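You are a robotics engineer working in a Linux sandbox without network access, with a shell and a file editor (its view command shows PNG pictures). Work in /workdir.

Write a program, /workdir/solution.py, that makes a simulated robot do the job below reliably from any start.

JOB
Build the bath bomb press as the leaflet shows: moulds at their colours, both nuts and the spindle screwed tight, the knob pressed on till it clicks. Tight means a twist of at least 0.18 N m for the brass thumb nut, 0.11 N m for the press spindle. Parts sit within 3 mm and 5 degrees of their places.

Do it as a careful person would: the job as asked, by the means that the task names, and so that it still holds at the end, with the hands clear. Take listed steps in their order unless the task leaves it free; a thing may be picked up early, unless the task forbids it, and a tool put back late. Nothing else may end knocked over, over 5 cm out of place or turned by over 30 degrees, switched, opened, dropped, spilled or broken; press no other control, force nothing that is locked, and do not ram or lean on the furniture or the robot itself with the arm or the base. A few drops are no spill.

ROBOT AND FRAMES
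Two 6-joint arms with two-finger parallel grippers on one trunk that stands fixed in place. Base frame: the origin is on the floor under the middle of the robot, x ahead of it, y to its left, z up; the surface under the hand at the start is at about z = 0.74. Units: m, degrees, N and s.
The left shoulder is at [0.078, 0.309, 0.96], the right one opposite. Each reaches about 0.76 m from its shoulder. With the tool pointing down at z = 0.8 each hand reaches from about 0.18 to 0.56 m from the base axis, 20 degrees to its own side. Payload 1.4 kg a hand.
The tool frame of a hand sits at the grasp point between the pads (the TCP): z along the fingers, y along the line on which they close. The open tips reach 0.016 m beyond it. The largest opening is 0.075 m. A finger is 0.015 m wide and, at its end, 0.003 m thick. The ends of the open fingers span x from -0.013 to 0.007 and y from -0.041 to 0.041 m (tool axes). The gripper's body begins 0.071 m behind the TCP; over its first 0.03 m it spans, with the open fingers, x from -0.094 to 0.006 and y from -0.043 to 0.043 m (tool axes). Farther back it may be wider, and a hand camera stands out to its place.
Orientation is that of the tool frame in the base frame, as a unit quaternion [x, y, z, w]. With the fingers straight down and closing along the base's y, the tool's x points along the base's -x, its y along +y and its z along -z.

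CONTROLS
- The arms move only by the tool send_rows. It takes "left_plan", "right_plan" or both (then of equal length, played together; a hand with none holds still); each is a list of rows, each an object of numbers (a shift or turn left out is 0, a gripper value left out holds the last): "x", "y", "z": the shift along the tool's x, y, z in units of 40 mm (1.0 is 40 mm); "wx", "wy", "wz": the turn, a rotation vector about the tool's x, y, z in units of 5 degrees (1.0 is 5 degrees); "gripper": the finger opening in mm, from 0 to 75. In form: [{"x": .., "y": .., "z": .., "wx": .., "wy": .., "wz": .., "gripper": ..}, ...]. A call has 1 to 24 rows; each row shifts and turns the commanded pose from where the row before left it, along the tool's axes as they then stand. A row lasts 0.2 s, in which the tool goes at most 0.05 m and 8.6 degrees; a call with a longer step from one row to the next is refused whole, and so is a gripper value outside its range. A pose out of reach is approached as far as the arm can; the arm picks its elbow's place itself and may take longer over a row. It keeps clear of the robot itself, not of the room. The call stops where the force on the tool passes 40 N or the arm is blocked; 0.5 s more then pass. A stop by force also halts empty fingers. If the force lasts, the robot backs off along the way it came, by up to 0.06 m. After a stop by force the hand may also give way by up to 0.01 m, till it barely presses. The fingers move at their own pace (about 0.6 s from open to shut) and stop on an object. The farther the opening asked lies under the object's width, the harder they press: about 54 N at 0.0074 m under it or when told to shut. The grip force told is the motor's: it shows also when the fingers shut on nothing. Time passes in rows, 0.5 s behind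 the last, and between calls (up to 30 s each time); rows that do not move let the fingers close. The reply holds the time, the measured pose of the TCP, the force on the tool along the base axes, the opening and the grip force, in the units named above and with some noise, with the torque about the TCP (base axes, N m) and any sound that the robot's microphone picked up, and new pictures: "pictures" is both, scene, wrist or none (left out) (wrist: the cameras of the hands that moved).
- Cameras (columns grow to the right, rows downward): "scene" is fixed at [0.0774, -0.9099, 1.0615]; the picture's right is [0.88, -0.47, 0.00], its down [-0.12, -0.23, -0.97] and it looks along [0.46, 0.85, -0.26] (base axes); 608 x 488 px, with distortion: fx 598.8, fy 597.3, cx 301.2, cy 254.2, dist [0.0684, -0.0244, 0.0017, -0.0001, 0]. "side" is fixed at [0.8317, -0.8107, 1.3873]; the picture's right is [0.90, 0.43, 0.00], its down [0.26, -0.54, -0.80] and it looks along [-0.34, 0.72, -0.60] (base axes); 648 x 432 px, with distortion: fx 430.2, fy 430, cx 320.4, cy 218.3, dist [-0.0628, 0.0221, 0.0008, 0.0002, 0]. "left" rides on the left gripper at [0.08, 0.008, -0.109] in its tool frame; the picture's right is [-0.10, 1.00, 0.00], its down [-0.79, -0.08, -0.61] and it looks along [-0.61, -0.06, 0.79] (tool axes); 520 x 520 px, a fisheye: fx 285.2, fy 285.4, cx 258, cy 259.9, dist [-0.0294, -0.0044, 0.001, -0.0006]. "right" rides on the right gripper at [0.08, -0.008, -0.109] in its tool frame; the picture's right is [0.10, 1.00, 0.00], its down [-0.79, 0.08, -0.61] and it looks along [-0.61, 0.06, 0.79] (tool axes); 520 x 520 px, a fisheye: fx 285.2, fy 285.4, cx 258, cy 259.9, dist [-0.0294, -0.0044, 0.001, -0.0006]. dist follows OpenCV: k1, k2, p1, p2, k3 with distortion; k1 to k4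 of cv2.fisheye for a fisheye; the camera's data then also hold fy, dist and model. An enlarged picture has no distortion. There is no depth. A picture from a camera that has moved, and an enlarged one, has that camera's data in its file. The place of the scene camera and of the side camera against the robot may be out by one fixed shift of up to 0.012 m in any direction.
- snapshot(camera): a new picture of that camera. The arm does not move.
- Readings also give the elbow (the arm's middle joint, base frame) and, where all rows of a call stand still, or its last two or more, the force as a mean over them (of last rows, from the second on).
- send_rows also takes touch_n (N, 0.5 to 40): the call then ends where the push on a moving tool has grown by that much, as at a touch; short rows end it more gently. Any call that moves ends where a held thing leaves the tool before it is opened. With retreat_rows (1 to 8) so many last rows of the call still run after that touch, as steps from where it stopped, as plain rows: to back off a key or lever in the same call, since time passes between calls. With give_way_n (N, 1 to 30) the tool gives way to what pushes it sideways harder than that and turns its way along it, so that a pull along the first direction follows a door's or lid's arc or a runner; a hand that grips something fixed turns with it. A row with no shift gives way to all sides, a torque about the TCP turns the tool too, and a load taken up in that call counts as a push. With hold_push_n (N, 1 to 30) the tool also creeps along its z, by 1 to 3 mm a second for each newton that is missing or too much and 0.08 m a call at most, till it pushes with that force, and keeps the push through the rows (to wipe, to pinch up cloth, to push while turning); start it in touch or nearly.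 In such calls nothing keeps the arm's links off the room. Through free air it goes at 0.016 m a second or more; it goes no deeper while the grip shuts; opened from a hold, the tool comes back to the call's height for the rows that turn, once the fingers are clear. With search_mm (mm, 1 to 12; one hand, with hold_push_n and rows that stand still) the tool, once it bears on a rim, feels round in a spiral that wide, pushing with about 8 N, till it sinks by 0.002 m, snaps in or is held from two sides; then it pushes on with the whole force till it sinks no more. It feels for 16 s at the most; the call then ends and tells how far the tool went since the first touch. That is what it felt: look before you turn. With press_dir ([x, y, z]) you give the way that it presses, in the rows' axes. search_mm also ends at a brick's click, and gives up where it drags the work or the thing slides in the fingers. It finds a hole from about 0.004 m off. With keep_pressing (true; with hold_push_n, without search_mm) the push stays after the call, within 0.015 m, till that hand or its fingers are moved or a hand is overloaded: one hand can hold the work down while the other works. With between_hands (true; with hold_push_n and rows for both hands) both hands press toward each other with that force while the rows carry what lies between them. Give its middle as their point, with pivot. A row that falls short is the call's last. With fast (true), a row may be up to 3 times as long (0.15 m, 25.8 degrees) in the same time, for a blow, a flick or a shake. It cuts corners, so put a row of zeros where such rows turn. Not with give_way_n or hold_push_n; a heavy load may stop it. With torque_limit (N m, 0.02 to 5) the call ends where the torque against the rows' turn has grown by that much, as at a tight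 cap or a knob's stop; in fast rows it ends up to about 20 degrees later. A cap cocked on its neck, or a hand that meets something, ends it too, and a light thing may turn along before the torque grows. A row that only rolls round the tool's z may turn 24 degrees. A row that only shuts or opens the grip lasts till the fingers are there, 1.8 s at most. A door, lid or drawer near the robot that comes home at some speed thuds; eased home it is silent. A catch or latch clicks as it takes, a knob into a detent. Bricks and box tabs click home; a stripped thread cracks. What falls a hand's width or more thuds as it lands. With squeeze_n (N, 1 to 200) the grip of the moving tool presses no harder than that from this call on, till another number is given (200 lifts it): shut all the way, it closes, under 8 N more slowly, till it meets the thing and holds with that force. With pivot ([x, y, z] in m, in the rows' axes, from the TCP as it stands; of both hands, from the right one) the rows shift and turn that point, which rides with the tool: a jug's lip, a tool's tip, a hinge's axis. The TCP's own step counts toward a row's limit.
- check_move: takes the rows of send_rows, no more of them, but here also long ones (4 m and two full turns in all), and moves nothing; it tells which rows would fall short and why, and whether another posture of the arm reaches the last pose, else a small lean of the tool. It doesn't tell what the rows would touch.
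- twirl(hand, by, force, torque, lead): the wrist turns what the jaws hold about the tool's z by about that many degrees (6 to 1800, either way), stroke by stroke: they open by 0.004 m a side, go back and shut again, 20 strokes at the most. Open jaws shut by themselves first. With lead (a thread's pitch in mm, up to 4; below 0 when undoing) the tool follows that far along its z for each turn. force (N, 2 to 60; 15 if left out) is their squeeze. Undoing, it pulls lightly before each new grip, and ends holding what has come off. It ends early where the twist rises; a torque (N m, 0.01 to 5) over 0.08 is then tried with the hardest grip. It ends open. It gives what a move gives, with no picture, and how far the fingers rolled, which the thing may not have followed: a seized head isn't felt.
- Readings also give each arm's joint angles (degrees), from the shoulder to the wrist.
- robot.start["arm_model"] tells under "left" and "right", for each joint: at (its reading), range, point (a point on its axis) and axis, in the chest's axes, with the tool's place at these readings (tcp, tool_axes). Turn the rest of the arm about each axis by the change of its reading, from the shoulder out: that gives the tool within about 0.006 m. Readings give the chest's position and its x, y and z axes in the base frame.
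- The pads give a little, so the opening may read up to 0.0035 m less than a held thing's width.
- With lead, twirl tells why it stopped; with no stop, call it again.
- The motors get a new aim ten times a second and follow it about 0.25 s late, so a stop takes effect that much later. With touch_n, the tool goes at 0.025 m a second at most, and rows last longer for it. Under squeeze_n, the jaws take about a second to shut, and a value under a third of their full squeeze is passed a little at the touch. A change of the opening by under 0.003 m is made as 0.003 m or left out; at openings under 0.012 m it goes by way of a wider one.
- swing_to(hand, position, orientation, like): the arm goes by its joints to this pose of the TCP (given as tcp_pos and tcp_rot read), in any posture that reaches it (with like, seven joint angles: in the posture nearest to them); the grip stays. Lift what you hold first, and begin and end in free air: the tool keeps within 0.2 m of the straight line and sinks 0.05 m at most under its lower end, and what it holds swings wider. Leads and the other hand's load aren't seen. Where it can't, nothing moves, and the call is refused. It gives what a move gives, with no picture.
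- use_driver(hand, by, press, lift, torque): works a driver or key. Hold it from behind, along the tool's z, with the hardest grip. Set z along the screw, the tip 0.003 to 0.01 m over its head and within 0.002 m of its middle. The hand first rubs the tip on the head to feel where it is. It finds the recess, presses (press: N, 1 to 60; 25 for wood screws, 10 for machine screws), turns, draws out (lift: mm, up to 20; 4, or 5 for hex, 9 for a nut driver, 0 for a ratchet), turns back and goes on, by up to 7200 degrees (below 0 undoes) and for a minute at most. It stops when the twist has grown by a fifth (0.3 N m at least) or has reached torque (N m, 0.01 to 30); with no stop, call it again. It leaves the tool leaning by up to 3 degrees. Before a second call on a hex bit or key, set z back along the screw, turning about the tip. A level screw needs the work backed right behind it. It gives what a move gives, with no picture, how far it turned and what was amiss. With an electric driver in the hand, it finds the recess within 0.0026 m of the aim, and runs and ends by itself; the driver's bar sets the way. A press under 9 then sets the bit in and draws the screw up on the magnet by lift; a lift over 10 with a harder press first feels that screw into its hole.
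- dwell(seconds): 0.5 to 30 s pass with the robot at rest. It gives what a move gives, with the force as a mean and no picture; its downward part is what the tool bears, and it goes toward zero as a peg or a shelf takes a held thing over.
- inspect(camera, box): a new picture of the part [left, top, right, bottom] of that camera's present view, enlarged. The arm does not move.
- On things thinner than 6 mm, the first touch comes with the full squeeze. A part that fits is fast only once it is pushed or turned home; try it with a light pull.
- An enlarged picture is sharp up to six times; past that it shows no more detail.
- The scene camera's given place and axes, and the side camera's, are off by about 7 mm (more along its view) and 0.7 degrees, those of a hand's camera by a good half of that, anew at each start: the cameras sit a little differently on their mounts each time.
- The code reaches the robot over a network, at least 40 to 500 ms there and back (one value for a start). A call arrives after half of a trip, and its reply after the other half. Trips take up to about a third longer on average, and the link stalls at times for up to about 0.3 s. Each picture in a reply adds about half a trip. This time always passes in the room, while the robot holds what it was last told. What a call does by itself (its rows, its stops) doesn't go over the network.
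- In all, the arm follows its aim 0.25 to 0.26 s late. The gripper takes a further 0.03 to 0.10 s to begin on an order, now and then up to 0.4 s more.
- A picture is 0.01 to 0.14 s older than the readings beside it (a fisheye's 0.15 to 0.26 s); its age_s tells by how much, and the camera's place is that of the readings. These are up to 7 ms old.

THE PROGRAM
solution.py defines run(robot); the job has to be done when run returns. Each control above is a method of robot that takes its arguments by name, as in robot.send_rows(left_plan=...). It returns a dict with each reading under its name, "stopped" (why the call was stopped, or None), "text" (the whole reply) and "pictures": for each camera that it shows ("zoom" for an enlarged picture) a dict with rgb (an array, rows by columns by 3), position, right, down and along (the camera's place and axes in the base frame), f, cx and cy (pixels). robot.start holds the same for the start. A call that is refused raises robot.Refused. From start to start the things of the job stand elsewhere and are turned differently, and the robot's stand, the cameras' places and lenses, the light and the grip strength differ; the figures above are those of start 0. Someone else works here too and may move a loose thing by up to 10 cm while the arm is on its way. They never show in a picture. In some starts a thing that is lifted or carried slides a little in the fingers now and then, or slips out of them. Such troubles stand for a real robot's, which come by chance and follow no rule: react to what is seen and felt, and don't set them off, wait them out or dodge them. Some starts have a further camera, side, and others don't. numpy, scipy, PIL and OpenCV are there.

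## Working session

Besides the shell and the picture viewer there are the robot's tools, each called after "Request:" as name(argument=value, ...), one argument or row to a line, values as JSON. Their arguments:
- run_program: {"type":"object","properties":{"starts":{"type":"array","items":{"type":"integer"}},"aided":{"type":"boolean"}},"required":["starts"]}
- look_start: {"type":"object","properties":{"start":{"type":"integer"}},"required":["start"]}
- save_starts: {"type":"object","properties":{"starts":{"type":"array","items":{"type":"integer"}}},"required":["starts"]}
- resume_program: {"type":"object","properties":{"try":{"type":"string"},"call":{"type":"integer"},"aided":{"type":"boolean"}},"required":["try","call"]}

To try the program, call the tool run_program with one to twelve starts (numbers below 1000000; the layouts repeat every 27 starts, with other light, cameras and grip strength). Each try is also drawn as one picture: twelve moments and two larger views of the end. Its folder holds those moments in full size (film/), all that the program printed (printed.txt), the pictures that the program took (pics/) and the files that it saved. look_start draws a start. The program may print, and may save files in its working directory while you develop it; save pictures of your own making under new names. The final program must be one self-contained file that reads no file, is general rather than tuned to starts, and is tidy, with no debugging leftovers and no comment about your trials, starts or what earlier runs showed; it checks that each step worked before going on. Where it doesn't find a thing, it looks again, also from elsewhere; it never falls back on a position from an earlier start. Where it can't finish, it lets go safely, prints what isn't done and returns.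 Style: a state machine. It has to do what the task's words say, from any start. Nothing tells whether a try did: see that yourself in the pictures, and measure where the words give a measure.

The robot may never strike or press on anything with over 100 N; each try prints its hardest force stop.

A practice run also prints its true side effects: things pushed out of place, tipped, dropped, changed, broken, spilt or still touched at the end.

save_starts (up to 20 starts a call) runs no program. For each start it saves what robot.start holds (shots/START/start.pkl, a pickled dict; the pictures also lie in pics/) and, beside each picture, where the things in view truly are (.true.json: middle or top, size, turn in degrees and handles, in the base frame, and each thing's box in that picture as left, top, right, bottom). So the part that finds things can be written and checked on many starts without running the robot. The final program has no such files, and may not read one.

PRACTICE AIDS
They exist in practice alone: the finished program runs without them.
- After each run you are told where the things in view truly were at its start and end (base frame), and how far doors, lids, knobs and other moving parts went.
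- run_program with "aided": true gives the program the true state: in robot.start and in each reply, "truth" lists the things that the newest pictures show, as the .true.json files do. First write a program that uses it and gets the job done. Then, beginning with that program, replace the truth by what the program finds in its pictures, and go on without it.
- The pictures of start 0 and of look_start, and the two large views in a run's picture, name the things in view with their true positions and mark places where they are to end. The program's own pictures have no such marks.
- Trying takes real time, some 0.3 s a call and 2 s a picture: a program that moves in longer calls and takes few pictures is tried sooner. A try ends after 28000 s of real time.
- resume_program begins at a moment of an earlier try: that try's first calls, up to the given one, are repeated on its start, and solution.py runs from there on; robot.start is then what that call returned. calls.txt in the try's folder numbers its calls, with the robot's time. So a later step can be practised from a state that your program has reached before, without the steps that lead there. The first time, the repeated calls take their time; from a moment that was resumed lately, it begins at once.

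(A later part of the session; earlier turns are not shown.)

```bash
cd /workdir && cat src/p5_plan.py; cat src/p3_arm.py
```

```text
# ---------------------------------------------------------------- planning

FAR = 30 * MM
APPROACH = 50 * MM
TIPS = 15.5 * MM
# Where the pads may take a round part: their height on it, how far ahead of the TCP, and its width there.
GRIPS = {'lower': [(21, 5.5, 43.8), (2.5, 10.5, 54)], 'upper': [(30.5, 10.5, 54), (9, 5.5, 43.8)],
         'sleeve': [(41, 4.5, 54.8)], 'tube': [(56.5, 9, 21)], 'nut': [(10.5, 11.5, 29)],
         'spindle': [(46, 9.5, 28)], 'knob': [(17, 9.5, 55)]}


class Trouble(Exception):
    """Something has not gone as planned."""


class Room:
    """What a hand must keep clear of: the table, and the things and hands that are not left out."""

    def __init__(self, world, *left_out):
        placed = [(thing.pose(), thing.shape) for thing in world.things
                  if thing not in left_out and thing.parent not in set(left_out) & set(world.arms)]
        placed += [(arm.pose(), hand_shape(arm.opening)) for arm in world.arms if arm not in left_out]
        clouds = [carry(place, shape.cloud) for place, shape in placed]
        self.solids = [(inverse(place), shape) for place, shape in placed]
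        self.cloud = np.vstack([np.zeros((0, 3)), *clouds])
        self.low = np.reshape([cloud.min(0) for cloud in clouds], (-1, 3)) - FAR
        self.high = np.reshape([cloud.max(0) for cloud in clouds], (-1, 3)) + FAR

    def gaps(self, place, shape, floor=TABLE):
        """Points on or near a shape at this place, and how much room there is at each."""
        own = carry(place, shape.cloud)
        gaps = np.minimum(own[:, 2] - floor, FAR)
        for k in np.flatnonzero(((own.max(0) > self.low) & (own.min(0) < self.high)).all(1)):
            near = ((own > self.low[k]) & (own < self.high[k])).all(1)
            local, other = self.solids[k]
            gaps[near] = np.minimum(gaps[near], other.gap(carry(local, own[near])))
        others = self.cloud[((self.cloud > own.min(0) - FAR) & (self.cloud < own.max(0) + FAR)).all(1)]
        return np.vstack([own, others]), np.append(gaps, shape.gap(carry(inverse(place), others)))

    def clear(self, place, shape):
        """Whether a part at this place would lie on the bare table, well away from all else."""
        return self.gaps(shift(-5 * MM * Z) @ place, shape, floor=-1)[1].min() > 25 * MM

    def headway(self, place, shape):
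        """How far to lift a part, so that it comes free though the arm sags."""
        rises = (rise for rise in np.arange(15, 135, 5) * MM if self.gaps(shift(rise * Z) @ place, shape)[1].min() > 6 * MM)
        return next(rises, 15 * MM) + 30 * MM * shape.mass

    def margin(self, tool, hand):
        """The hand's room, as a multiple of how far each part of it may stray."""
        points, gaps = self.gaps(tool, hand)
        return (gaps / straying(points - tool[:3, 3])).min()

    def gap(self, arm, q, opening):
        """The least room round the hand and its load."""
        tool = arm.pose(q)
        movers = [(tool, hand_shape(opening))] + ([(tool @ arm.held.local, arm.held.shape)] if arm.held else [])
        return min(self.gaps(*mover)[1].min() for mover in movers)


def straying(levers):
    return 2.5 * MM + 0.05 * np.minimum(norm(levers), 0.12)


def backed(tool, distance):
    return tool @ shift(-distance * Z)


def outward(arm, place):
    """The heading from an arm's shoulder to a place, in that place's frame."""
    return bearing(place[:3, :3].T @ (place[:3, 3] - arm.points[0]))


def drawn_in(arm, tool, q):
    """The joints for a pose that is drawn toward the shoulder as far as needed; q if none will do."""
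    inward = unit((arm.points[0] - tool[:3, 3]) * (1, 1, 0))
    tries = (arm.solve(shift(pull * inward) @ tool, q) for pull in np.arange(0, 0.25, 0.01))
    return next((found for found in tries if found is not None), q)


def raised(arm, q, height):
    tool = arm.pose(q)
    return q if tool[2, 3] >= height else drawn_in(arm, shift((height - tool[2, 3]) * Z) @ tool, q)


def between(arm, a, b, share):
    """The joints part of the way from a to b, with the tool's height and tilt changed in proportion."""
    q = a + share * (b - a)
    tool, mean = arm.pose(q), (1 - share) * arm.pose(a)[2] + share * arm.pose(b)[2]
    righted = tool @ pose(turn(np.cross(unit(mean[:3]), tool[2, :3])))
    return drawn_in(arm, shift((mean[3] - tool[2, 3]) * Z) @ righted, q)


def route(room, arm, goal, opening):
    """A way to the goal that is as low as leaves enough room."""
    ends = np.array([room.gap(arm, q, opening) - 2 * MM for q in (arm.q, goal)])
    best = -np.inf, None
    for height in (0, 0.82, 0.86, 0.9, 0.94, 0.97, 1.0, 1.04):
        corners, way, spare = [arm.q, raised(arm, arm.q, height), raised(arm, goal, height), goal], [], 0
        for leg, (a, b) in enumerate(itertools.pairwise(corners)):
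            length = arm.spaced([a, b], np.zeros(1))[1]
            for share in np.linspace(0, 1, 2 + int(length / (20 * MM)))[1:-1]:
                way.append(between(arm, a, b, share))
                need = (ends[0], min(ends + 0.3 * length * np.array([share, 1 - share])) if not height else FAR, ends[1])
                spare = min(spare, room.gap(arm, way[-1], opening) - min(need[leg], 22 * MM))
            way.append(b)
        if spare > best[0] + 2 * MM:
            best = spare, way
        if spare == 0:
            break
    note('  route', arm.side, round(max(arm.pose(q)[2, 3] for q in best[1]), 3), round(best[0] / MM, 1))  # dev
    return best[1]


def vantages(world, arm, point, nearest):
    """Tool poses that give a hand's camera a free view of a point from above, each from a new side."""
    room, camera, choices, eyes = Room(world, arm), arm.camera.local, [], []
    screens = [(local, shape) for local, shape in room.solids if shape.gap(carry(local, point[None]))[0] > 3 * MM]
    for distance, heading, tilt, across, down in itertools.product(
            nearest + np.array([0, 0.04, 0.09, 0.15]), range(-90, 91, 30), (-15, 0, 15, 30), (-0.5, 0, 0.5), (-0.7, -0.3)):
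        axes = aimed(outward(arm, shift(point)) + heading * DEG, tilt * DEG)
        ray = axes @ camera[:3, :3] @ unit(np.array([across, down, 1]))
        cost = distance + 0.2 * (1 + ray[2]) + 0.02 * norm([across, down]) + 1e-4 * abs(heading)
        choices.append((cost, point - distance * ray, axes))
    for _, eye, axes in sorted(choices, key=FIRST):
        tool = pose(axes, eye - axes @ camera[:3, 3])
        q = None if any(norm(eye - other) < 0.4 * nearest for other in eyes) else arm.solve(tool)
        if q is not None and arm.ease(q) > 4 * DEG and room.gap(arm, q, 75 * MM) > 25 * MM and not any(
                shape.hides(carry(local, point[None]), carry(local, eye), 2 * MM)[0] for local, shape in screens):
            eyes.append(eye)
            yield tool


@dataclass(eq=False)
class Hold:
    """A way to hold a part: the tool's pose in the part's frame, and the part's width between the pads."""
    tool: np.ndarray
    width: float
    cost: float = 0.0

    def opening(self):
        return min(self.width + 12 * MM, 75 * MM)


def gripping(height, ahead, tilt):
    return shift(height * MM * Z) @ pose(aimed(0, tilt * DEG)) @ shift(-ahead * MM * Z)


def round_holds(name):
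    shape, most = SHAPES[name], 90 if SHAPES[name].reversible else 180
    for rank, (height, ahead, width) in enumerate(next(GRIPS[word] for word in name.split() if word in GRIPS)):
        hand = hand_shape((width + 3) * MM)
        for tilt, short in itertools.product(range(most, -most - 1, -5), (0, 3)):
            tool = gripping(height, ahead + short, tilt)
            if min(shape.gap(carry(tool, hand.cloud)).min(), hand.gap(carry(inverse(tool), shape.cloud)).min()) > 0:
                yield Hold(tool, width * MM, 0.01 * abs(tilt) + 0.1 * short + 0.3 * rank)


def slab_holds(name):
    """Holds across a slab's middle, by its width or by its thickness; bite is how far the tips pass its edge."""
    shape = SHAPES[name]
    wide, _, thick = np.ptp(shape.cloud, axis=0)
    for side, width, height in (0, wide, thick), (90, thick, wide):
        depth = min(height / 2, 7 * MM)
        frame = shift(shape.middle) @ pose(turn(side * DEG * Y)) @ shift((height / 2 - depth) * Z)
        for tilt, lean, bite in itertools.product(range(-30, 21, 10), range(-40, 41, 5), (13, 9, 7, 5)):
            edge = width / 2 * abs(np.sin(lean * DEG)) - depth * np.cos(lean * DEG)
            yield Hold(frame @ pose(aimed(-90 * DEG, tilt * DEG, lean * DEG)) @ shift((edge + bite * MM - TIPS) * Z), width,
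                       0.01 * abs(tilt + 8) + 0.02 * abs(lean) + 0.2 * abs(9 - bite) + 0.005 * side)


@lru_cache
def holds_of(name):
    """The ways to hold a part, cheapest first."""
    return sorted((round_holds if SHAPES[name].round else slab_holds)(name), key=lambda hold: hold.cost)


def flips_of(shape):
    return [pose(), shift(shape.middle) @ pose(turn(np.pi * Y)) @ shift(-shape.middle)][:1 + shape.reversible]


def turns_of(shape, place):
    """The turns of a part about its axis that make no odds to it; a round part's first one leaves its y level."""
    if shape.round:
        return [yawed(bearing(place[2]) + angle * DEG) for angle in range(0, 360, 15)]
    return [pose(), yawed(np.pi)]


def best_turn(room, arm, place, hold, rise, turns, roll=0.0, insist=0.07, least=0.2):
    """The turn of a hold about a part's axis that leaves most room to come, and to go straight up by rise.

    Gives its worth and the turn, which is None if none is worth least. It prefers the wrist near roll.
    """
    hand, choices, best = hand_shape(hold.opening()), [], (-np.inf, -1.0, None)
    for spin in turns:
        tool = place @ spin @ hold.tool
        if tool[2, 2] < -0.3 and carry(tool, hand.cloud)[:, 2].min() > TABLE + 3 * MM * least:
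            column, q, worth = [tool, backed(tool, APPROACH), shift(rise * Z) @ tool], None, 2.5
            for each in column:
                q = arm.solve(each, q)
                if q is None:
                    break
                worth = min(worth, (arm.ease(q) / DEG - 3) / 4)
            else:
                choices.append((insist * abs(arm.roll(q) - roll), worth, column, spin))
    for penalty, worth, column, spin in sorted(choices, key=lambda choice: choice[0] - choice[1]):
        for each in column:
            if worth > max(least, best[0] + penalty):
                worth = min(worth, room.margin(each, hand))
        if worth > max(least, best[0] + penalty):
            best = worth - penalty, worth, spin
    return best[1:]


def releases(name, hold, fall=12 * MM):
    """For each firm stance the best way to let a part go into it, if need be tipped or from a small height.

    Gives the cost, and the part's pose over the origin as it is let go and at rest.
    """
    shape, hand = SHAPES[name], hand_shape(hold.opening()).cloud
    level = yawed(np.pi / 2 - bearing(hold.tool[:, 1])) if shape.round else pose()
    for rest, feet in stances(name):
        tippings, ways = np.arctan2(feet, carry(rest, shape.centre)[2]), []
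        for side, share, spin in itertools.product((0, 1), (0, 0.25, 0.5, 0.75), (level, yawed(np.pi) @ level)):
            tipped = shift(feet[side] * X) @ pose(turn(share * tippings[side] * Y)) @ shift(-feet[side] * X) @ rest @ spin
            tool = tipped @ hold.tool
            drop = max((0.8 * straying(hand) - carry(tool, hand)[:, 2]).max(), 0)
            if drop < fall and tool[2, 2] < -0.3 and abs(tippings).min() > 9 * DEG:
                ways.append((2 * (1 - rest[2, 2]) + share + 0.1 * drop / MM, shift(drop * Z) @ tipped, rest @ spin))
        if ways:
            yield min(ways, key=FIRST)


@dataclass
class Pick:
    """A hand and its hold on a part, which is first flipped and then spun."""
    worth: float
    arm: Arm
    hold: Hold
    flip: np.ndarray = None
    spin: np.ndarray = None


class Planner:
    """Works out which hand should take a part, how, and whether by way of a spot on the table."""

    def __init__(self, world, part, seat, rise):
        self.arms, self.part, self.shape, self.seat, self.rise = world.arms, part, part.shape, seat, rise
        self.room = Room(world, part, *world.arms)
        self.at_seat = lru_cache(None)(self.worth_at_seat)

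    def worth_at_seat(self, arm, hold):
        """A nut is held from straight above and needs room for a whole stroke."""
        if abs(hold.tool[2, 1]) > 0.05 or self.part.name == 'nut' and hold.tool[2, 2] > -0.999:
            return -1
        needs = [turns_of(self.shape, self.seat)]
        if self.part.name == 'nut':
            needs = [[yawed(outward(arm, self.seat) + angle * DEG)] for angle in (-90, 0, 90)]
        return min(best_turn(self.room, arm, self.seat, hold, self.rise, turns)[0] for turns in needs)

    def picks(self, place, rise, **wishes):
        for hold, arm, flip in itertools.product(holds_of(self.part.name), self.arms, flips_of(self.shape)):
            worth, spin = best_turn(self.room, arm, place @ flip, hold, rise, turns_of(self.shape, place @ flip), **wishes)
            if spin is not None:
                yield Pick(min(worth, 1.5) - hold.cost, arm, hold, flip, spin)

    def plan(self, **wishes):
        """The best pick, and whether it serves to put the part straight on its seat."""
        place, picks, best = self.part.pose(), [], (-np.inf, None)
        for least in 0.2, -0.5:
            for pick in self.picks(place, self.room.headway(place, self.shape), least=least, **wishes):
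                if 1.5 - pick.hold.cost < best[0] + 0.01:
                    break
                picks.append(pick)
                there = self.at_seat(pick.arm, pick.hold)
                if there > 0.6:
                    best = max(best, (min(pick.worth, there - pick.hold.cost), pick), key=FIRST)
            if picks:
                return (best[1], True) if best[1] else (self.staging(picks)[0], False)
        raise Trouble(f'the {self.part.name} is out of reach')

    @cached_property
    def free_spots(self):
        spots = grid(np.arange(0.26, 0.56, 0.02), np.arange(-0.5, 0.43, 0.02), [TABLE])
        return spots[[self.room.clear(shift(spot), self.shape) for spot in spots]]

    def spots(self, giver):
        """Some free spots within easy reach of this hand and of one that can fit the part."""
        spots = self.free_spots
        strains = {arm: abs(norm((spots - arm.points[0])[:, :2]) - 0.36) for arm in self.arms}
        takers = [arm for arm in self.arms if any(self.at_seat(arm, hold) > 0.6 for hold in holds_of(self.part.name)[:4])]
        costs = np.maximum(strains[giver], np.min([strains[arm] for arm in takers or self.arms], 0))
        costs += 0.3 * norm(spots - self.seat[:3, 3])
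        return spots[peaks(spots, 1 / (0.1 + costs), 50 * MM, 6, 0)] if len(spots) else spots

    def handy(self, place):
        """Whether a part could be taken from this pose to its seat, or to a more upright stance."""
        return any(self.at_seat(pick.arm, pick.hold) > 0.6
                   or any(rest[2, 2] > place[2, 2] + 0.3 for _, _, rest in releases(self.part.name, pick.hold))
                   for pick in self.picks(place, 20 * MM, least=0.8))

    def staging(self, picks):
        """The pick by which to set the part down where it is handier, with its poses as it is let go and at rest."""
        yaws = [yawed(angle * DEG) for angle in range(0, 360, 30 if self.shape.round else 180)]
        for fussy, fall in (True, 12 * MM), (False, 60 * MM):
            options = [(cost - pick.worth, pick, tipped, rest)
                       for pick in picks for cost, tipped, rest in releases(self.part.name, pick.hold, fall)]
            for _, pick, tipped, rest in sorted(options, key=FIRST)[:40]:
                hold = Hold(tipped @ pick.hold.tool, pick.hold.width)
                for spot in self.spots(pick.arm):
                    untried = yaws
                    for _ in range(1 if rest[2, 2] > 0.99 else 4):
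                        _, yaw = best_turn(self.room, pick.arm, shift(spot), hold, 30 * MM, untried, least=0.5)
                        if yaw is not None and (not fussy or self.handy(shift(spot) @ yaw @ rest)):
                            return pick, shift(spot) @ yaw @ tipped, shift(spot) @ yaw @ rest
                        untried = [] if yaw is None else [other for other in untried if other is not yaw]
        raise Trouble(f'there is nowhere to set down the {self.part.name}')


# ---------------------------------------------------------------- arms

JOINTS = [0, 1, 3, 4, 5, 6]
LINK_MASS = np.array([0, 1.4, 1.0, 0.45, 0.4, 0.7])
FLEX = np.array([0, 0.04, 0.2, 0.4, 1.5, 0]) * DEG
FRICTION = np.array([0.11, 0.25, 0.21, 0.18, 0.13, 0.13]) * DEG
TRUNK = np.array([0.172, 0, 0.88])  # its upper front edge


class Arm:
    """One arm: its joints as read and as commanded, and where its tool truly is.

    errors holds joint offsets, link flex per N m, drift with posture, and the stand's twist.
    """

    def __init__(self, start, side):
        model, chest = start['arm_model'][side], np.array(start['chest position'])
        self.side = side
        self.rest = np.radians(model['at'])[JOINTS]
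        self.limits = np.radians(model['range'])[JOINTS]
        self.points = np.array(model['point'])[JOINTS] + chest
        self.axes = unit(np.array(model['axis'])[JOINTS])
        self.skews = np.array([skew(axis) for axis in self.axes])
        self.rest_tool = pose(Rotation.from_matrix(np.transpose(model['tool_axes'])).as_matrix(),
                              np.array(model['tcp']) + chest)
        self.errors = np.concatenate([np.zeros(6), FLEX, np.zeros(12)])
        self.held = None
        self.read(start)
        self.seen_from = self.q
        self.relax()

    def relax(self):
        """Takes the command to lie where the arm is."""
        self.aim, self.goal, self.sense = self.q, self.q, np.zeros(6)

    def read(self, reply):
        self.reading = pose(Rotation.from_quat(reply[self.side + '_tcp_rot']).as_matrix(),
                            reply[self.side + '_tcp_pos'])
        self.q = self.joints_for(self.reading, np.radians(reply[self.side + '_joint angles'])[JOINTS],
                                 margin=-0.2)[0]
        self.opening = reply[self.side + '_grip_width']
        self.twist, self.push = reply[self.side + '_ft_torque'][2], reply[self.side + '_contact_force'][2]

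    def empty(self):
        return self.opening < 4 * MM

    def chain(self, q):
        """The tool's pose and each joint's axis and place at these angles."""
        angle = (q - self.rest)[:, None, None]
        links = np.tile(np.eye(4), (6, 1, 1))
        links[:, :3, :3] += np.sin(angle) * self.skews + (1 - np.cos(angle)) * self.skews @ self.skews
        links[:, :3, 3] = self.points - np.einsum('jab,jb->ja', links[:, :3, :3], self.points)
        for j in range(1, 6):
            links[j] = links[j - 1] @ links[j]
        axes = np.einsum('jab,jb->ja', links[:, :3, :3], self.axes)
        points = np.einsum('jab,jb->ja', links[:, :3, :3], self.points) + links[:, :3, 3]
        return links[5] @ self.rest_tool, axes, points

    def weight_torques(self, q):
        tool, axes, points = self.chain(q)
        middles = np.vstack([(points[:4] + points[1:5]) / 2, points[5], carry(tool, np.array([-0.04, 0, -0.1]))])
        load = self.held.shape.mass if self.held else 0.0
        mass = np.cumsum(LINK_MASS[::-1])[::-1] + load
        moment = np.cumsum((LINK_MASS[:, None] * middles)[::-1], 0)[::-1] + load * tool[:3, 3]
        lever = moment - mass[:, None] * points
        return 9.81 * (axes[:, 1] * lever[:, 0] - axes[:, 0] * lever[:, 1])

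    def bend(self, q):
        return self.errors[:6] + self.errors[6:12] * self.weight_torques(q) + self.errors[12:18]

    def pose(self, q=None):
        q = self.q if q is None else q
        return from_twist(self.errors[18:]) @ self.chain(q + self.bend(q))[0]

    def jacobian(self, size):
        _, axes, points = self.chain(self.q + self.bend(self.q))
        screws = adjoint(from_twist(self.errors[18:])) @ np.hstack([np.cross(points, axes), axes]).T
        result = np.zeros((6, size))
        result[:, self.block] = np.hstack([screws, screws * self.weight_torques(self.q), screws, np.eye(6)])
        return result

    def nudge(self, step):
        self.errors += step

    def joints_for(self, target, q, margin=3 * DEG):
        """Joint angles that put the unbent arm's tool at target, and how far they miss it."""
        for _ in range(30):
            tool, axes, points = self.chain(q)
            miss = np.concatenate([target[:3, 3] - tool[:3, 3], 0.2 * to_twist(target @ inverse(tool))[3:]])
            if norm(miss) < 2e-5:
                break
            slope = np.hstack([np.cross(axes, tool[:3, 3] - points), 0.2 * axes]).T
            step = slope.T @ np.linalg.solve(slope @ slope.T + (1e-6 + 0.02 * miss @ miss) * np.eye(6), miss)
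            q = np.clip(q + step * min(1, 0.5 / abs(step).max()), self.limits[:, 0] + margin, self.limits[:, 1] - margin)
        return q, norm(miss)

    def solve(self, target, q=None):
        """Readings at which the tool is truly at target; None if that is out of easy reach."""
        target = inverse(from_twist(self.errors[18:])) @ target
        wrist = carry(target @ inverse(self.rest_tool), self.points[5])
        if norm(wrist - self.points[1]) > 0.6:
            return None
        bent, miss = self.joints_for(target, self.rest if q is None else q, margin=-5 * DEG)
        q = bent - self.bend(bent - self.errors[:6])
        return q if miss < 0.1 * MM and self.ease(q) > 0 else None

    def roll(self, q):
        """The last joint's angle, counted the way that screws go in."""
        return q[5] * np.sign(self.axes[5] @ self.rest_tool[:3, 2])

    def ease(self, q):
        """How far the joints are from their limits, the elbow from being stretched and the hand from the trunk."""
        hand = carry(self.chain(q)[0], hand_shape(60 * MM).cloud)
        trunk = min((hand - TRUNK)[:, ::2].max(1).min(), hand[:, 0].min() - 0.03, norm((hand - self.points[0])[:, :2]).min() - 0.1)
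        return min((q - self.limits[:, 0]).min() - 2 * DEG, (self.limits[:, 1] - q).min() - 2 * DEG,
                   q[2] - 30 * DEG, trunk / (2 * MM) * DEG)

    def strain(self):
        """How much farther the tool is from its command than friction and its load account for."""
        load = self.held.shape.mass if self.held else 0.0
        return norm((self.chain(self.aim)[0] - self.reading)[:3, 3]) - (15 + 45 * load) * MM

    def rows(self, path):
        """Rows that take the joints through these angles, one row each.

        The command (aim) runs ahead of each joint (goal) by its friction, the way that it turns (sense).
        """
        rows, before = [], self.chain(self.aim)[0]
        for q in path:
            sense = np.clip(self.sense + (q - self.goal) / (0.04 * DEG), -1, 1)
            self.aim = self.aim + q - self.goal + FRICTION * (sense - self.sense)
            self.goal, self.sense, after = q, sense, self.chain(self.aim)[0]
            step = to_twist(inverse(before) @ after) / spread(40, 5)
            rows.append(dict(zip(('x', 'y', 'z', 'wx', 'wy', 'wz'), step.tolist())))
            before = after
        return rows

    def lengths(self, path):
        """How far the tool goes on each leg of a path, turns counted in."""
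        tools = [self.chain(q)[0] for q in path]
        steps = np.array([to_twist(inverse(a) @ b) for a, b in itertools.pairwise(tools)])
        return np.maximum(norm(steps[:, :3]), 0.33 * norm(steps[:, 3:]))

    def spaced(self, corners, shares):
        """The joints at these shares of a path's length, and that length."""
        path = np.vstack([np.linspace(a, b, 2 + int(abs(b - a).max() / (8 * DEG))) for a, b in itertools.pairwise(corners)])
        marks = np.append(0, np.cumsum(self.lengths(path) + 1e-7))
        return np.column_stack([np.interp(shares * marks[-1], marks, joint) for joint in path.T]), marks[-1]
```

```bash
cd /workdir && cat src/p4_world.py
```

```text
# ---------------------------------------------------------------- what is known

ARM_DOUBT = np.concatenate([np.array([0.7, 0.7, 0.7, 3.5, 3.5, 3.5, 0, 0.03, 0.1, 0.3, 1.0, 0]) * DEG,
                            np.array([0.05, 0.05, 0.07, 0.12, 0.12, 0.12]) * DEG, spread(18, 1.2)])
DRIFT = slice(12, 18)
SIGHT = 0.38
SURE = 0.5


class Body:
    """A thing or a camera: its pose on its parent, which is an arm, another body or the room."""

    def __init__(self, name, shape, parent, local):
        self.name, self.shape, self.parent, self.local = name, shape, parent, local
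        self.fit, self.confirmed = None, False

    def seen(self):
        return self.fit is not None and self.fit.merit() > SURE

    def pose(self):
        return self.parent.pose() @ self.local if self.parent else self.local

    def jacobian(self, size):
        result = self.parent.jacobian(size) if self.parent else np.zeros((6, size))
        result[:, self.block] += adjoint(self.pose())
        return result

    def nudge(self, step):
        self.local = self.local @ from_twist(step)

    def deck(self, tiles):
        """The tiles that lie over this body, at the height of its deck."""
        tiles = tiles * (1, 1, 0) + (self.pose()[2, 3] + self.shape.deck * MM) * Z
        return tiles[self.shape.gap(carry(inverse(self.pose()), tiles)) < 30 * MM]

    def scatter(self, doubt):
        return scatter(self.local, doubt, np.array([0, 0, 8 * MM]) if isinstance(self.parent, Arm) else None)


def scatter(place, doubt, pivot=None):
    """The covariance of a pose that is in doubt along its parent's axes and about a pivot."""
    root = adjoint(inverse(place) @ shift(place[:3, 3] if pivot is None else pivot)) * doubt
    return root @ root.T


@dataclass
class Fit:
    """A thing's pose before a camera, how firmly the picture fixes it, and the share of edges found."""
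    placed: np.ndarray
    firmness: np.ndarray
    pull: np.ndarray
    share: float
    colour: float
    count: int
    surprise: float

    def merit(self, colourless=0.8):
        """How well the picture bears the pose out; a fit with no colour to it keeps that share."""
        return self.share * min(1, colourless + self.colour) - 0.005 * self.surprise


class World:
    """The filter over both arms, their cameras and all things."""

    def __init__(self, start):
        self.members, self.things, self.refuted, self.cov = [], [], [], np.zeros((0, 0))
        self.arms = [Arm(start, side) for side in ('left', 'right')]
        for arm in self.arms:
            picture = start['pictures'][arm.side]
            axes = Rotation.from_matrix(np.transpose([picture[key] for key in ('right', 'down', 'along')])).as_matrix()
            self.enrol(arm, ARM_DOUBT)
            arm.camera = self.enrol(Body('camera', None, arm, inverse(arm.reading) @ pose(axes, picture['position'])),
                                    spread((3, 3, 5), 0.3))
            arm.hand = self.enrol(Body('hand', hand_shape(arm.opening), arm, pose()), np.zeros(6))

    def enrol(self, member, doubt):
        member.block = slice(len(self.cov), len(self.cov) + len(doubt))
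        self.cov = np.pad(self.cov, (0, len(doubt)))
        self.members.append(member)
        self.doubt(member, doubt)
        return member

    def doubt(self, member, more):
        self.cov[member.block, member.block] += np.diag(np.square(more))

    def add(self, name, place, cov):
        body = self.enrol(Body(name, SHAPES[name], None, place), np.zeros(6))
        self.cov[body.block, body.block] = cov
        self.things.append(body)
        return body

    def forget(self, body):
        self.things.remove(body)
        self.members.remove(body)
        kept = np.concatenate([np.arange(len(self.cov))[member.block] for member in self.members])
        self.cov, start = self.cov[np.ix_(kept, kept)], 0
        for member in self.members:
            member.block = slice(start, start + member.block.stop - member.block.start)
            start = member.block.stop

    def loosen(self, body, doubt):
        self.cov[body.block, body.block] += body.scatter(doubt)

    def reframe(self, body, symmetry):
        """Describes a body in another frame in which it looks the same."""
        slope, body.local = adjoint(inverse(symmetry)), body.local @ symmetry
        self.cov[body.block] = slope @ self.cov[body.block]
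        self.cov[:, body.block] = self.cov[:, body.block] @ slope.T

    def hand_over(self, body, parent):
        """Gives a body another parent and keeps all that is known of its pose."""
        body.local, slope = self.relation(body, parent)
        body.parent = parent
        self.cov[body.block] = slope @ self.cov
        self.cov[:, body.block] = self.cov @ slope.T

    def relation(self, body, frame):
        """A body's pose in a frame, and how it changes with the filter's state."""
        place, slope = body.pose(), body.jacobian(len(self.cov))
        if frame is None:
            return place, adjoint(inverse(place)) @ slope
        return inverse(frame.pose()) @ place, adjoint(inverse(place)) @ (slope - frame.jacobian(len(self.cov)))

    def learn(self, body, frame, measured, firmness, pull=np.zeros(6)):
        """The iterated Kalman update for a measured pose of body in frame."""
        total = np.zeros(len(self.cov))
        for _ in range(5):
            placed, slope = self.relation(body, frame)
            link = self.cov @ slope.T
            gain = link @ np.linalg.inv(np.eye(6) + firmness @ slope @ link)
            step = gain @ (firmness @ (slope @ total - to_twist(inverse(measured) @ placed)) + pull) - total
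            total += step
            for member in self.members:
                member.nudge(step[member.block])
            if abs(step).max() < 2e-3:
                break
        self.cov -= gain @ firmness @ link.T
        self.cov = (self.cov + self.cov.T) / 2

    def drift(self, arm):
        """Lets the part of an arm's error that depends on its posture fade as the arm moves."""
        kept = np.exp(-norm(arm.q - arm.seen_from) / (30 * DEG) - 0.02)
        block = np.arange(len(self.cov))[arm.block][DRIFT]
        arm.errors[DRIFT] *= kept
        arm.seen_from = arm.q
        self.cov[block] *= kept
        self.cov[:, block] *= kept
        self.cov[block, block] += (1 - kept ** 2) * ARM_DOUBT[DRIFT] ** 2

    def absorb(self, view, arm, watched):
        """Fits the fingers and every thing in view to a picture; each thing keeps its fit.

        watched tells by how much some things may have shifted since they were last seen.
        """
        self.drift(arm)
        for each in self.arms:
            each.hand.shape = hand_shape(each.opening, each is not arm)
        view.arm, view.q = arm, arm.q
        view.screens = [(inverse(arm.camera.pose()) @ each.hand.pose(), each.hand.shape) for each in self.arms]
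        if not arm.held:
            self.match(view, arm.hand)
            view.screens[self.arms.index(arm)] = inverse(arm.camera.local), arm.hand.shape
        eye = arm.camera.pose()[:3, 3]
        for thing in sorted(self.things, key=lambda t: (norm(t.pose()[:3, 3] - eye) + 0.1) / len(t.shape.edges) ** 0.5):
            self.match(view, thing, watched.get(thing))

    def match(self, view, body, slack=None):
        camera, bare = view.arm.camera, body is view.arm.hand
        placed, slope = self.relation(body, camera)
        body.fit = None
        if norm(placed[:3, 3]) > SIGHT + body.shape.radius:
            return
        cov = slope @ self.cov @ slope.T
        screens = [] if bare else view.screens + self.screens(camera.pose(), body)
        body.fit = fit_shape(view, body.shape, placed, cov, screens, bare)
        for times, least in ((1, SURE), (3, 0.62)) if slack is not None else ():
            more = body.scatter(times * slack) + body.shape.slide
            other = fit_shape(view, body.shape, placed, cov + more, screens)
            if other and other.merit() > max(least, body.fit.merit() + 0.08 if body.fit else 0):
                note('  shifted', body.name, to_twist(inverse(placed) @ other.placed) / spread(1, 1), body.fit and round(body.fit.merit(), 2), round(other.merit(), 2))  # dev
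                self.cov[body.block, body.block] += more
                body.fit = other
            if body.fit is None or body.seen():
                break
        if body.seen():
            self.learn(body, camera, body.fit.placed, body.fit.firmness, body.fit.pull)
            body.confirmed |= body.fit.merit() > 0.65 and norm(placed[:3, 3]) < 0.2

    def screens(self, camera, but=None):
        return [(inverse(camera) @ thing.pose(), thing.shape) for thing in self.things if thing is not but]

    def locate(self, body, view):
        """Tries rough guesses round a strayed body's last place; takes it back among the things if one fits."""
        last, doubt, best = body.local, spread((20, 40, 0.1), (0.05, 0.05, 5)), (0.55, None)
        guesses = grid((0, -0.08, 0.08), (0, -0.11, 0.11), np.array([0, -15, 15, -30, 30]) * DEG)
        for x, y, yaw in sorted(guesses, key=lambda guess: norm(guess * (1, 1, 0.25))):
            for flip in (0, np.pi):
                body.local = shift((x, y, 0)) @ last @ yawed(yaw + flip)
                placed, slope = self.relation(body, view.arm.camera)
                fit = fit_shape(view, body.shape, placed, slope @ self.cov @ slope.T + body.scatter(doubt),
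                                view.screens + self.screens(view.arm.camera.pose()))
                if fit and fit.count > 100 and fit.merit(0.2) > best[0]:
                    best = fit.merit(0.2), body.local
            if best[1] is not None:
                body.local = best[1]
                self.loosen(body, doubt)
                self.things.append(body)
                return self.match(view, body)
        body.local = last

    def find(self, names, views, guesses=(), upset=False):
        """Searches the pictures for things, first at the guesses, and adds those found.

        With upset it also looks for things that are knocked over or lie on other things.
        """
        for view in views:
            view.eye = view.arm.pose(view.q) @ view.arm.camera.local
        wanted, claims = list(names), []

        def accept(merit, name, place, cov, guessed):
            if name in wanted and (guessed or not self.taken(SHAPES[name], place)):
                note('  found', name, round(merit, 2), place[:3, 3] / MM, place[:3, 2])  # dev
                self.add(name, place, cov)
                wanted.remove(name)

        for name in dict.fromkeys(names):
            for index, place in enumerate(itertools.chain(guesses, self.leads(name, names.count(name), views, upset))):
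                guessed = index < len(guesses)
                if guessed or not self.taken(SHAPES[name], place):
                    merit, place, cov = self.claim(name, place, views, upset)
                    claims.append((merit, name, place, cov, guessed))
                    if merit > (0.78 if upset else 0.7):
                        accept(*claims.pop())
                if name not in wanted:
                    break
        for claim in sorted(claims, key=FIRST, reverse=True):
            if claim[0] > (0.6 if upset else 0.52 if SHAPES[claim[1]].mass else 0.42):
                accept(*claim)
        note('  unsure', *['%s %.2f %s' % (c[1], c[0], (c[2][:3, 3] / MM).round()) for c in sorted(claims, key=FIRST, reverse=True) if c[1] in wanted][:3])  # dev

    def leads(self, name, count, views, upset):
        """Places worth a closer fit."""
        shape, tiles = SHAPES[name], grid(np.arange(0.22, 0.77, 0.06), np.arange(-0.69, 0.52, 0.06), [TABLE])
        if upset:
            tiles = np.vstack([tiles, *(thing.deck(tiles) for thing in self.things if thing.shape.deck is not None)])
        rests, leads = resting_poses(name, upset), []
        for view in views:
            near = norm(tiles - view.eye[:3, 3]) < 0.49 if view.focus is None else norm((tiles - view.focus)[:, :2]) < 0.16
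            leads += self.sweep(view, shape, rests, tiles[near], count + (12 if upset else 2))
        yield from distinct(leads, 20)

    def sweep(self, view, shape, rests, tiles, count):
        """The likeliest places of a shape on some tiles by one picture, with their rates."""
        leads, screens, free = [], view.screens + self.screens(view.eye), self.unexplained(view)
        steps = grid(*[np.arange(-28, 29, 4) * MM] * 2, [0])
        tint, camera = view.chart(2)[8 + shape.colours[0]], inverse(view.eye)
        for tile, rest in itertools.product(tiles, rests):
            placed = camera @ shift(tile) @ rest
            moves = np.hstack([steps @ rest[:3, :3], 0 * steps])
            pixels = view.project(carry(placed, shape.spots[::5] + moves[::2, None, :3]))
            if (view.sample(tint, pixels)[..., 0] * view.inside(pixels)).mean(1).max() < 0.25:
                continue
            edges, spots, colours = visible(view, shape, placed, screens)
            if len(edges) >= 0.22 * len(shape.edges) and len(spots) >= 4:
                rates = view.rate(placed, moves, edges[::1 + len(edges) // 90], spots, colours, 2, free)
                leads += [(rates[i], shift(tile + steps[i]) @ rest) for i in peaks(steps, rates, 10 * MM, 2, 0.8)]
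        vacant = (lead for lead in sorted(leads, key=lambda lead: -lead[0]) if not self.taken(shape, lead[1]))
        leads = list(itertools.islice(vacant, 12 * count))
        return [(max(rate for rate, other in leads if other is place), place) for place in distinct(leads, count)]

    def unexplained(self, view):
        """A map of a picture that is blank along the edges of the known things."""
        free = np.ones(view.rgb.shape[:2], 'uint8')
        for thing in self.things:
            placed = inverse(view.eye) @ thing.pose()
            edges = visible(view, thing.shape, placed, view.screens + self.screens(view.eye, thing))[0][:, None]
            ends = view.project(carry(placed, edges[..., :3] + edges[..., 3:] * [[-5 * MM], [5 * MM]]))
            cv2.polylines(free, list(ends.round().astype('int32')), False, 0, 4)
        return free

    def claim(self, name, guess, views, upset):
        """The merit, pose and covariance of a thing near a guess; a part may also lean on something."""
        shape = SHAPES[name]
        merit, place, cov = self.evidence(shape, guess, spread(3, (0.5, 0.5, 5 * (upset or not shape.round))), views)
        if shape.mass and 0.3 < merit < 0.78:
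            leaning = self.evidence(shape, guess, spread((4, 4, 5), 8 if shape.round else 4), views)
            if leaning[0] > merit + 0.04 and carry(leaning[1], shape.cloud)[:, 2].min() > TABLE - 5 * MM:
                merit, place, cov = leaning
        strikes = sum(other == name and alike(place, old) for other, old in self.refuted)
        return merit - 0.08 * strikes, place, cov

    def evidence(self, shape, guess, doubt, views):
        """How well all pictures together bear out a shape near a guess, and its pose and covariance by them."""
        prior = np.linalg.inv(scatter(guess, doubt + 1e-4, carry(guess, shape.middle)) + shape.slide)
        place, cov, unsure = guess, np.linalg.inv(prior), spread(1.5, 0.5) ** 2
        for _ in range(2):
            fits = [(view, fit_shape(view, shape, inverse(view.eye) @ place, cov, view.screens + self.screens(view.eye)))
                    for view in views]
            fits = [(view, fit) for view, fit in fits if fit]
            weights = np.array([fit.count / norm(fit.placed[:3, 3]) ** 3 for _, fit in fits])
            merit = weights @ [fit.merit(0.3) for _, fit in fits] / (weights.sum() + 1e-9)
            if merit < 0.3:
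                break
            firmness, pull = prior.copy(), prior @ to_twist(inverse(place) @ guess)
            for view, fit in fits:
                soften = np.linalg.inv(np.eye(6) + fit.firmness * unsure) * (fit.merit(0.3) > 0.8 * merit)
                firmness += soften @ fit.firmness
                pull += soften @ (fit.firmness @ to_twist(inverse(place) @ view.eye @ fit.placed) + fit.pull)
            place, cov = place @ from_twist(np.linalg.solve(firmness, pull)), np.linalg.inv(firmness) + np.diag(unsure)
        return merit, place, cov

    def taken(self, shape, place):
        """Whether a part at this place would stand well inside another one."""
        core = carry(place, (shape.cloud + shape.middle) / 2)
        return shape.mass and any(other.shape.gap(carry(inverse(other.pose()), core)).min() < -2 * MM
                                  for other in self.things if other.shape.mass
                                  and norm(carry(other.pose(), other.shape.middle) - core[0]) < shape.radius + other.shape.radius)


def alike(place, other):
    return norm(place[:3, 3] - other[:3, 3]) < 8 * MM and place[:3, 2] @ other[:3, 2] > 0.95


def distinct(leads, count):
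    """The places of the best leads that differ."""
    if not leads:
        return []
    rates = np.array([rate for rate, _ in leads])
    places = np.array([np.append(place[:3, 3], 15 * MM * place[:3, 2]) for _, place in leads])
    return [leads[i][1] for i in peaks(places, rates, 6 * MM, count, 0.4)]


def visible(view, shape, placed, screens, bare=False):
    """The edge points, spots and spots' colours of a shape that the camera should see."""
    eye = inverse(placed)[:3, 3]
    edges = shape.outline(eye)
    points = np.vstack([edges[:, :3], shape.spots])
    ahead = carry(placed, points)
    shown = view.inside(view.project(ahead)) & (ahead[:, 2] > 0.02)
    if shown.any() and not bare:
        shown &= ~shape.hides(points, eye, -0.2 * MM)
        sight = carry(placed, shape.middle)
        for where, other in screens:
            middle = carry(where, other.middle)
            along = np.clip(middle @ sight / (sight @ sight), 0, 1)
            if norm(middle - along * sight) < other.radius + along * shape.radius + 5 * MM:
                local = inverse(where)
                shown[shown] = ~other.hides(carry(local, ahead[shown]), local[:3, 3], 0.8 * MM)
    return edges[shown[:len(edges)]], shape.spots[shown[len(edges):]], shape.colours[shown[len(edges):]]


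def fit_shape(view, shape, placed, cov, screens, bare=False):
    """The best fit of a shape near a pose that is known to cov; None if too little of it shows."""
    cov = cov + np.diag(spread(0.1, 0.02) ** 2)
    seen = visible(view, shape, placed, screens, bare)
    if len(seen[0]) < 20:
        return None
    fits = []
    for move in likely_moves(view, placed, cov, *seen):
        start = placed @ from_twist(move)
        if norm(move[:3]) > 3 * MM:
            seen = visible(view, shape, start, screens, bare)
        if len(seen[0]) >= 20:
            fits.append(refine(view, start, placed, cov, *seen))
    return max(fits, key=Fit.merit, default=None)


def likely_moves(view, placed, cov, edges, spots, colours):
    """A beam search, coarse to fine, along the ways in which the outline is most in doubt."""
    edges = edges[::1 + len(edges) // 130]
    root = np.linalg.cholesky(cov)
    _, pixels, ways = np.linalg.svd(view.trace(placed, edges)[2] @ root / np.sqrt(len(edges)), full_matrices=False)
    if pixels[0] < 0.8:
        return np.zeros((1, 6))
    step = 1.0
    while np.prod(2 * (3 * pixels // step) + 1) > 8000:
        step *= 2
    beam, reach = np.zeros((1, 6)), 3 * pixels // step
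    while step >= 1:
        tries = (beam[:, None] + grid(*(np.arange(-n, n + 1) for n in reach)) * step / (pixels + 1e-9)).reshape(-1, 6)
        rates = view.rate(placed, tries @ ways @ root.T, edges, spots, colours, max(step / 2, 1)) * np.exp(-0.01 * norm(tries) ** 2)
        beam = tries[peaks(tries * pixels, rates, max(1.5 * step, 2.5), 8 if step > 1 else 3, 0.85)]
        step /= 2
        reach = 1 * (2 * pixels > step)
    return beam @ ways @ root.T


def peaks(places, rates, apart, count, floor):
    """Indices of the highest rates that lie apart and reach a share of the best."""
    chosen, free = [], rates >= floor * rates.max()
    while free.any() and len(chosen) < count:
        chosen.append(np.where(free, rates, -1).argmax())
        free &= norm(places - places[chosen[-1]]) > apart
    return chosen


def refine(view, placed, expected, cov, edges, spots, colours):
    """Draws an outline onto the picture's edges."""
    prior = np.linalg.inv(cov)
    for reach in (3, 2, 1.5):
        pixels, normals, slope = view.trace(placed, edges)
        offsets, strength = view.nearest_edges(pixels, normals, reach)
        trust = np.minimum(strength / 0.5, 1) * (strength > 0.12) / (0.7 ** 2 + (0.4 * MM * norm(slope[:, :3])) ** 2)
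        strayed, step = to_twist(inverse(expected) @ placed), np.zeros(6)
        for _ in range(4):
            weighted = slope.T * trust / (1 + ((offsets - slope @ step) / (0.35 * reach)) ** 2)
            step = np.linalg.solve(prior + weighted @ slope, weighted @ offsets - prior @ strayed)
        placed, offsets = placed @ from_twist(step), offsets - slope @ step
    soften = np.linalg.inv(np.eye(6) + weighted @ slope * spread(0.12, 0.05) ** 2)
    shades = np.round(view.project(carry(placed, spots))).astype(int).clip(0, view.size - 1)
    return Fit(placed, soften @ weighted @ slope, soften @ weighted @ offsets,
               share=np.mean((strength > 0.15) * np.exp(-(offsets / 1.1) ** 4)),
               colour=view.chart(1)[8 + colours, shades[:, 1], shades[:, 0]].mean() if len(spots) else 1.0,
               count=len(edges), surprise=(strayed + step) @ prior @ (strayed + step))
```

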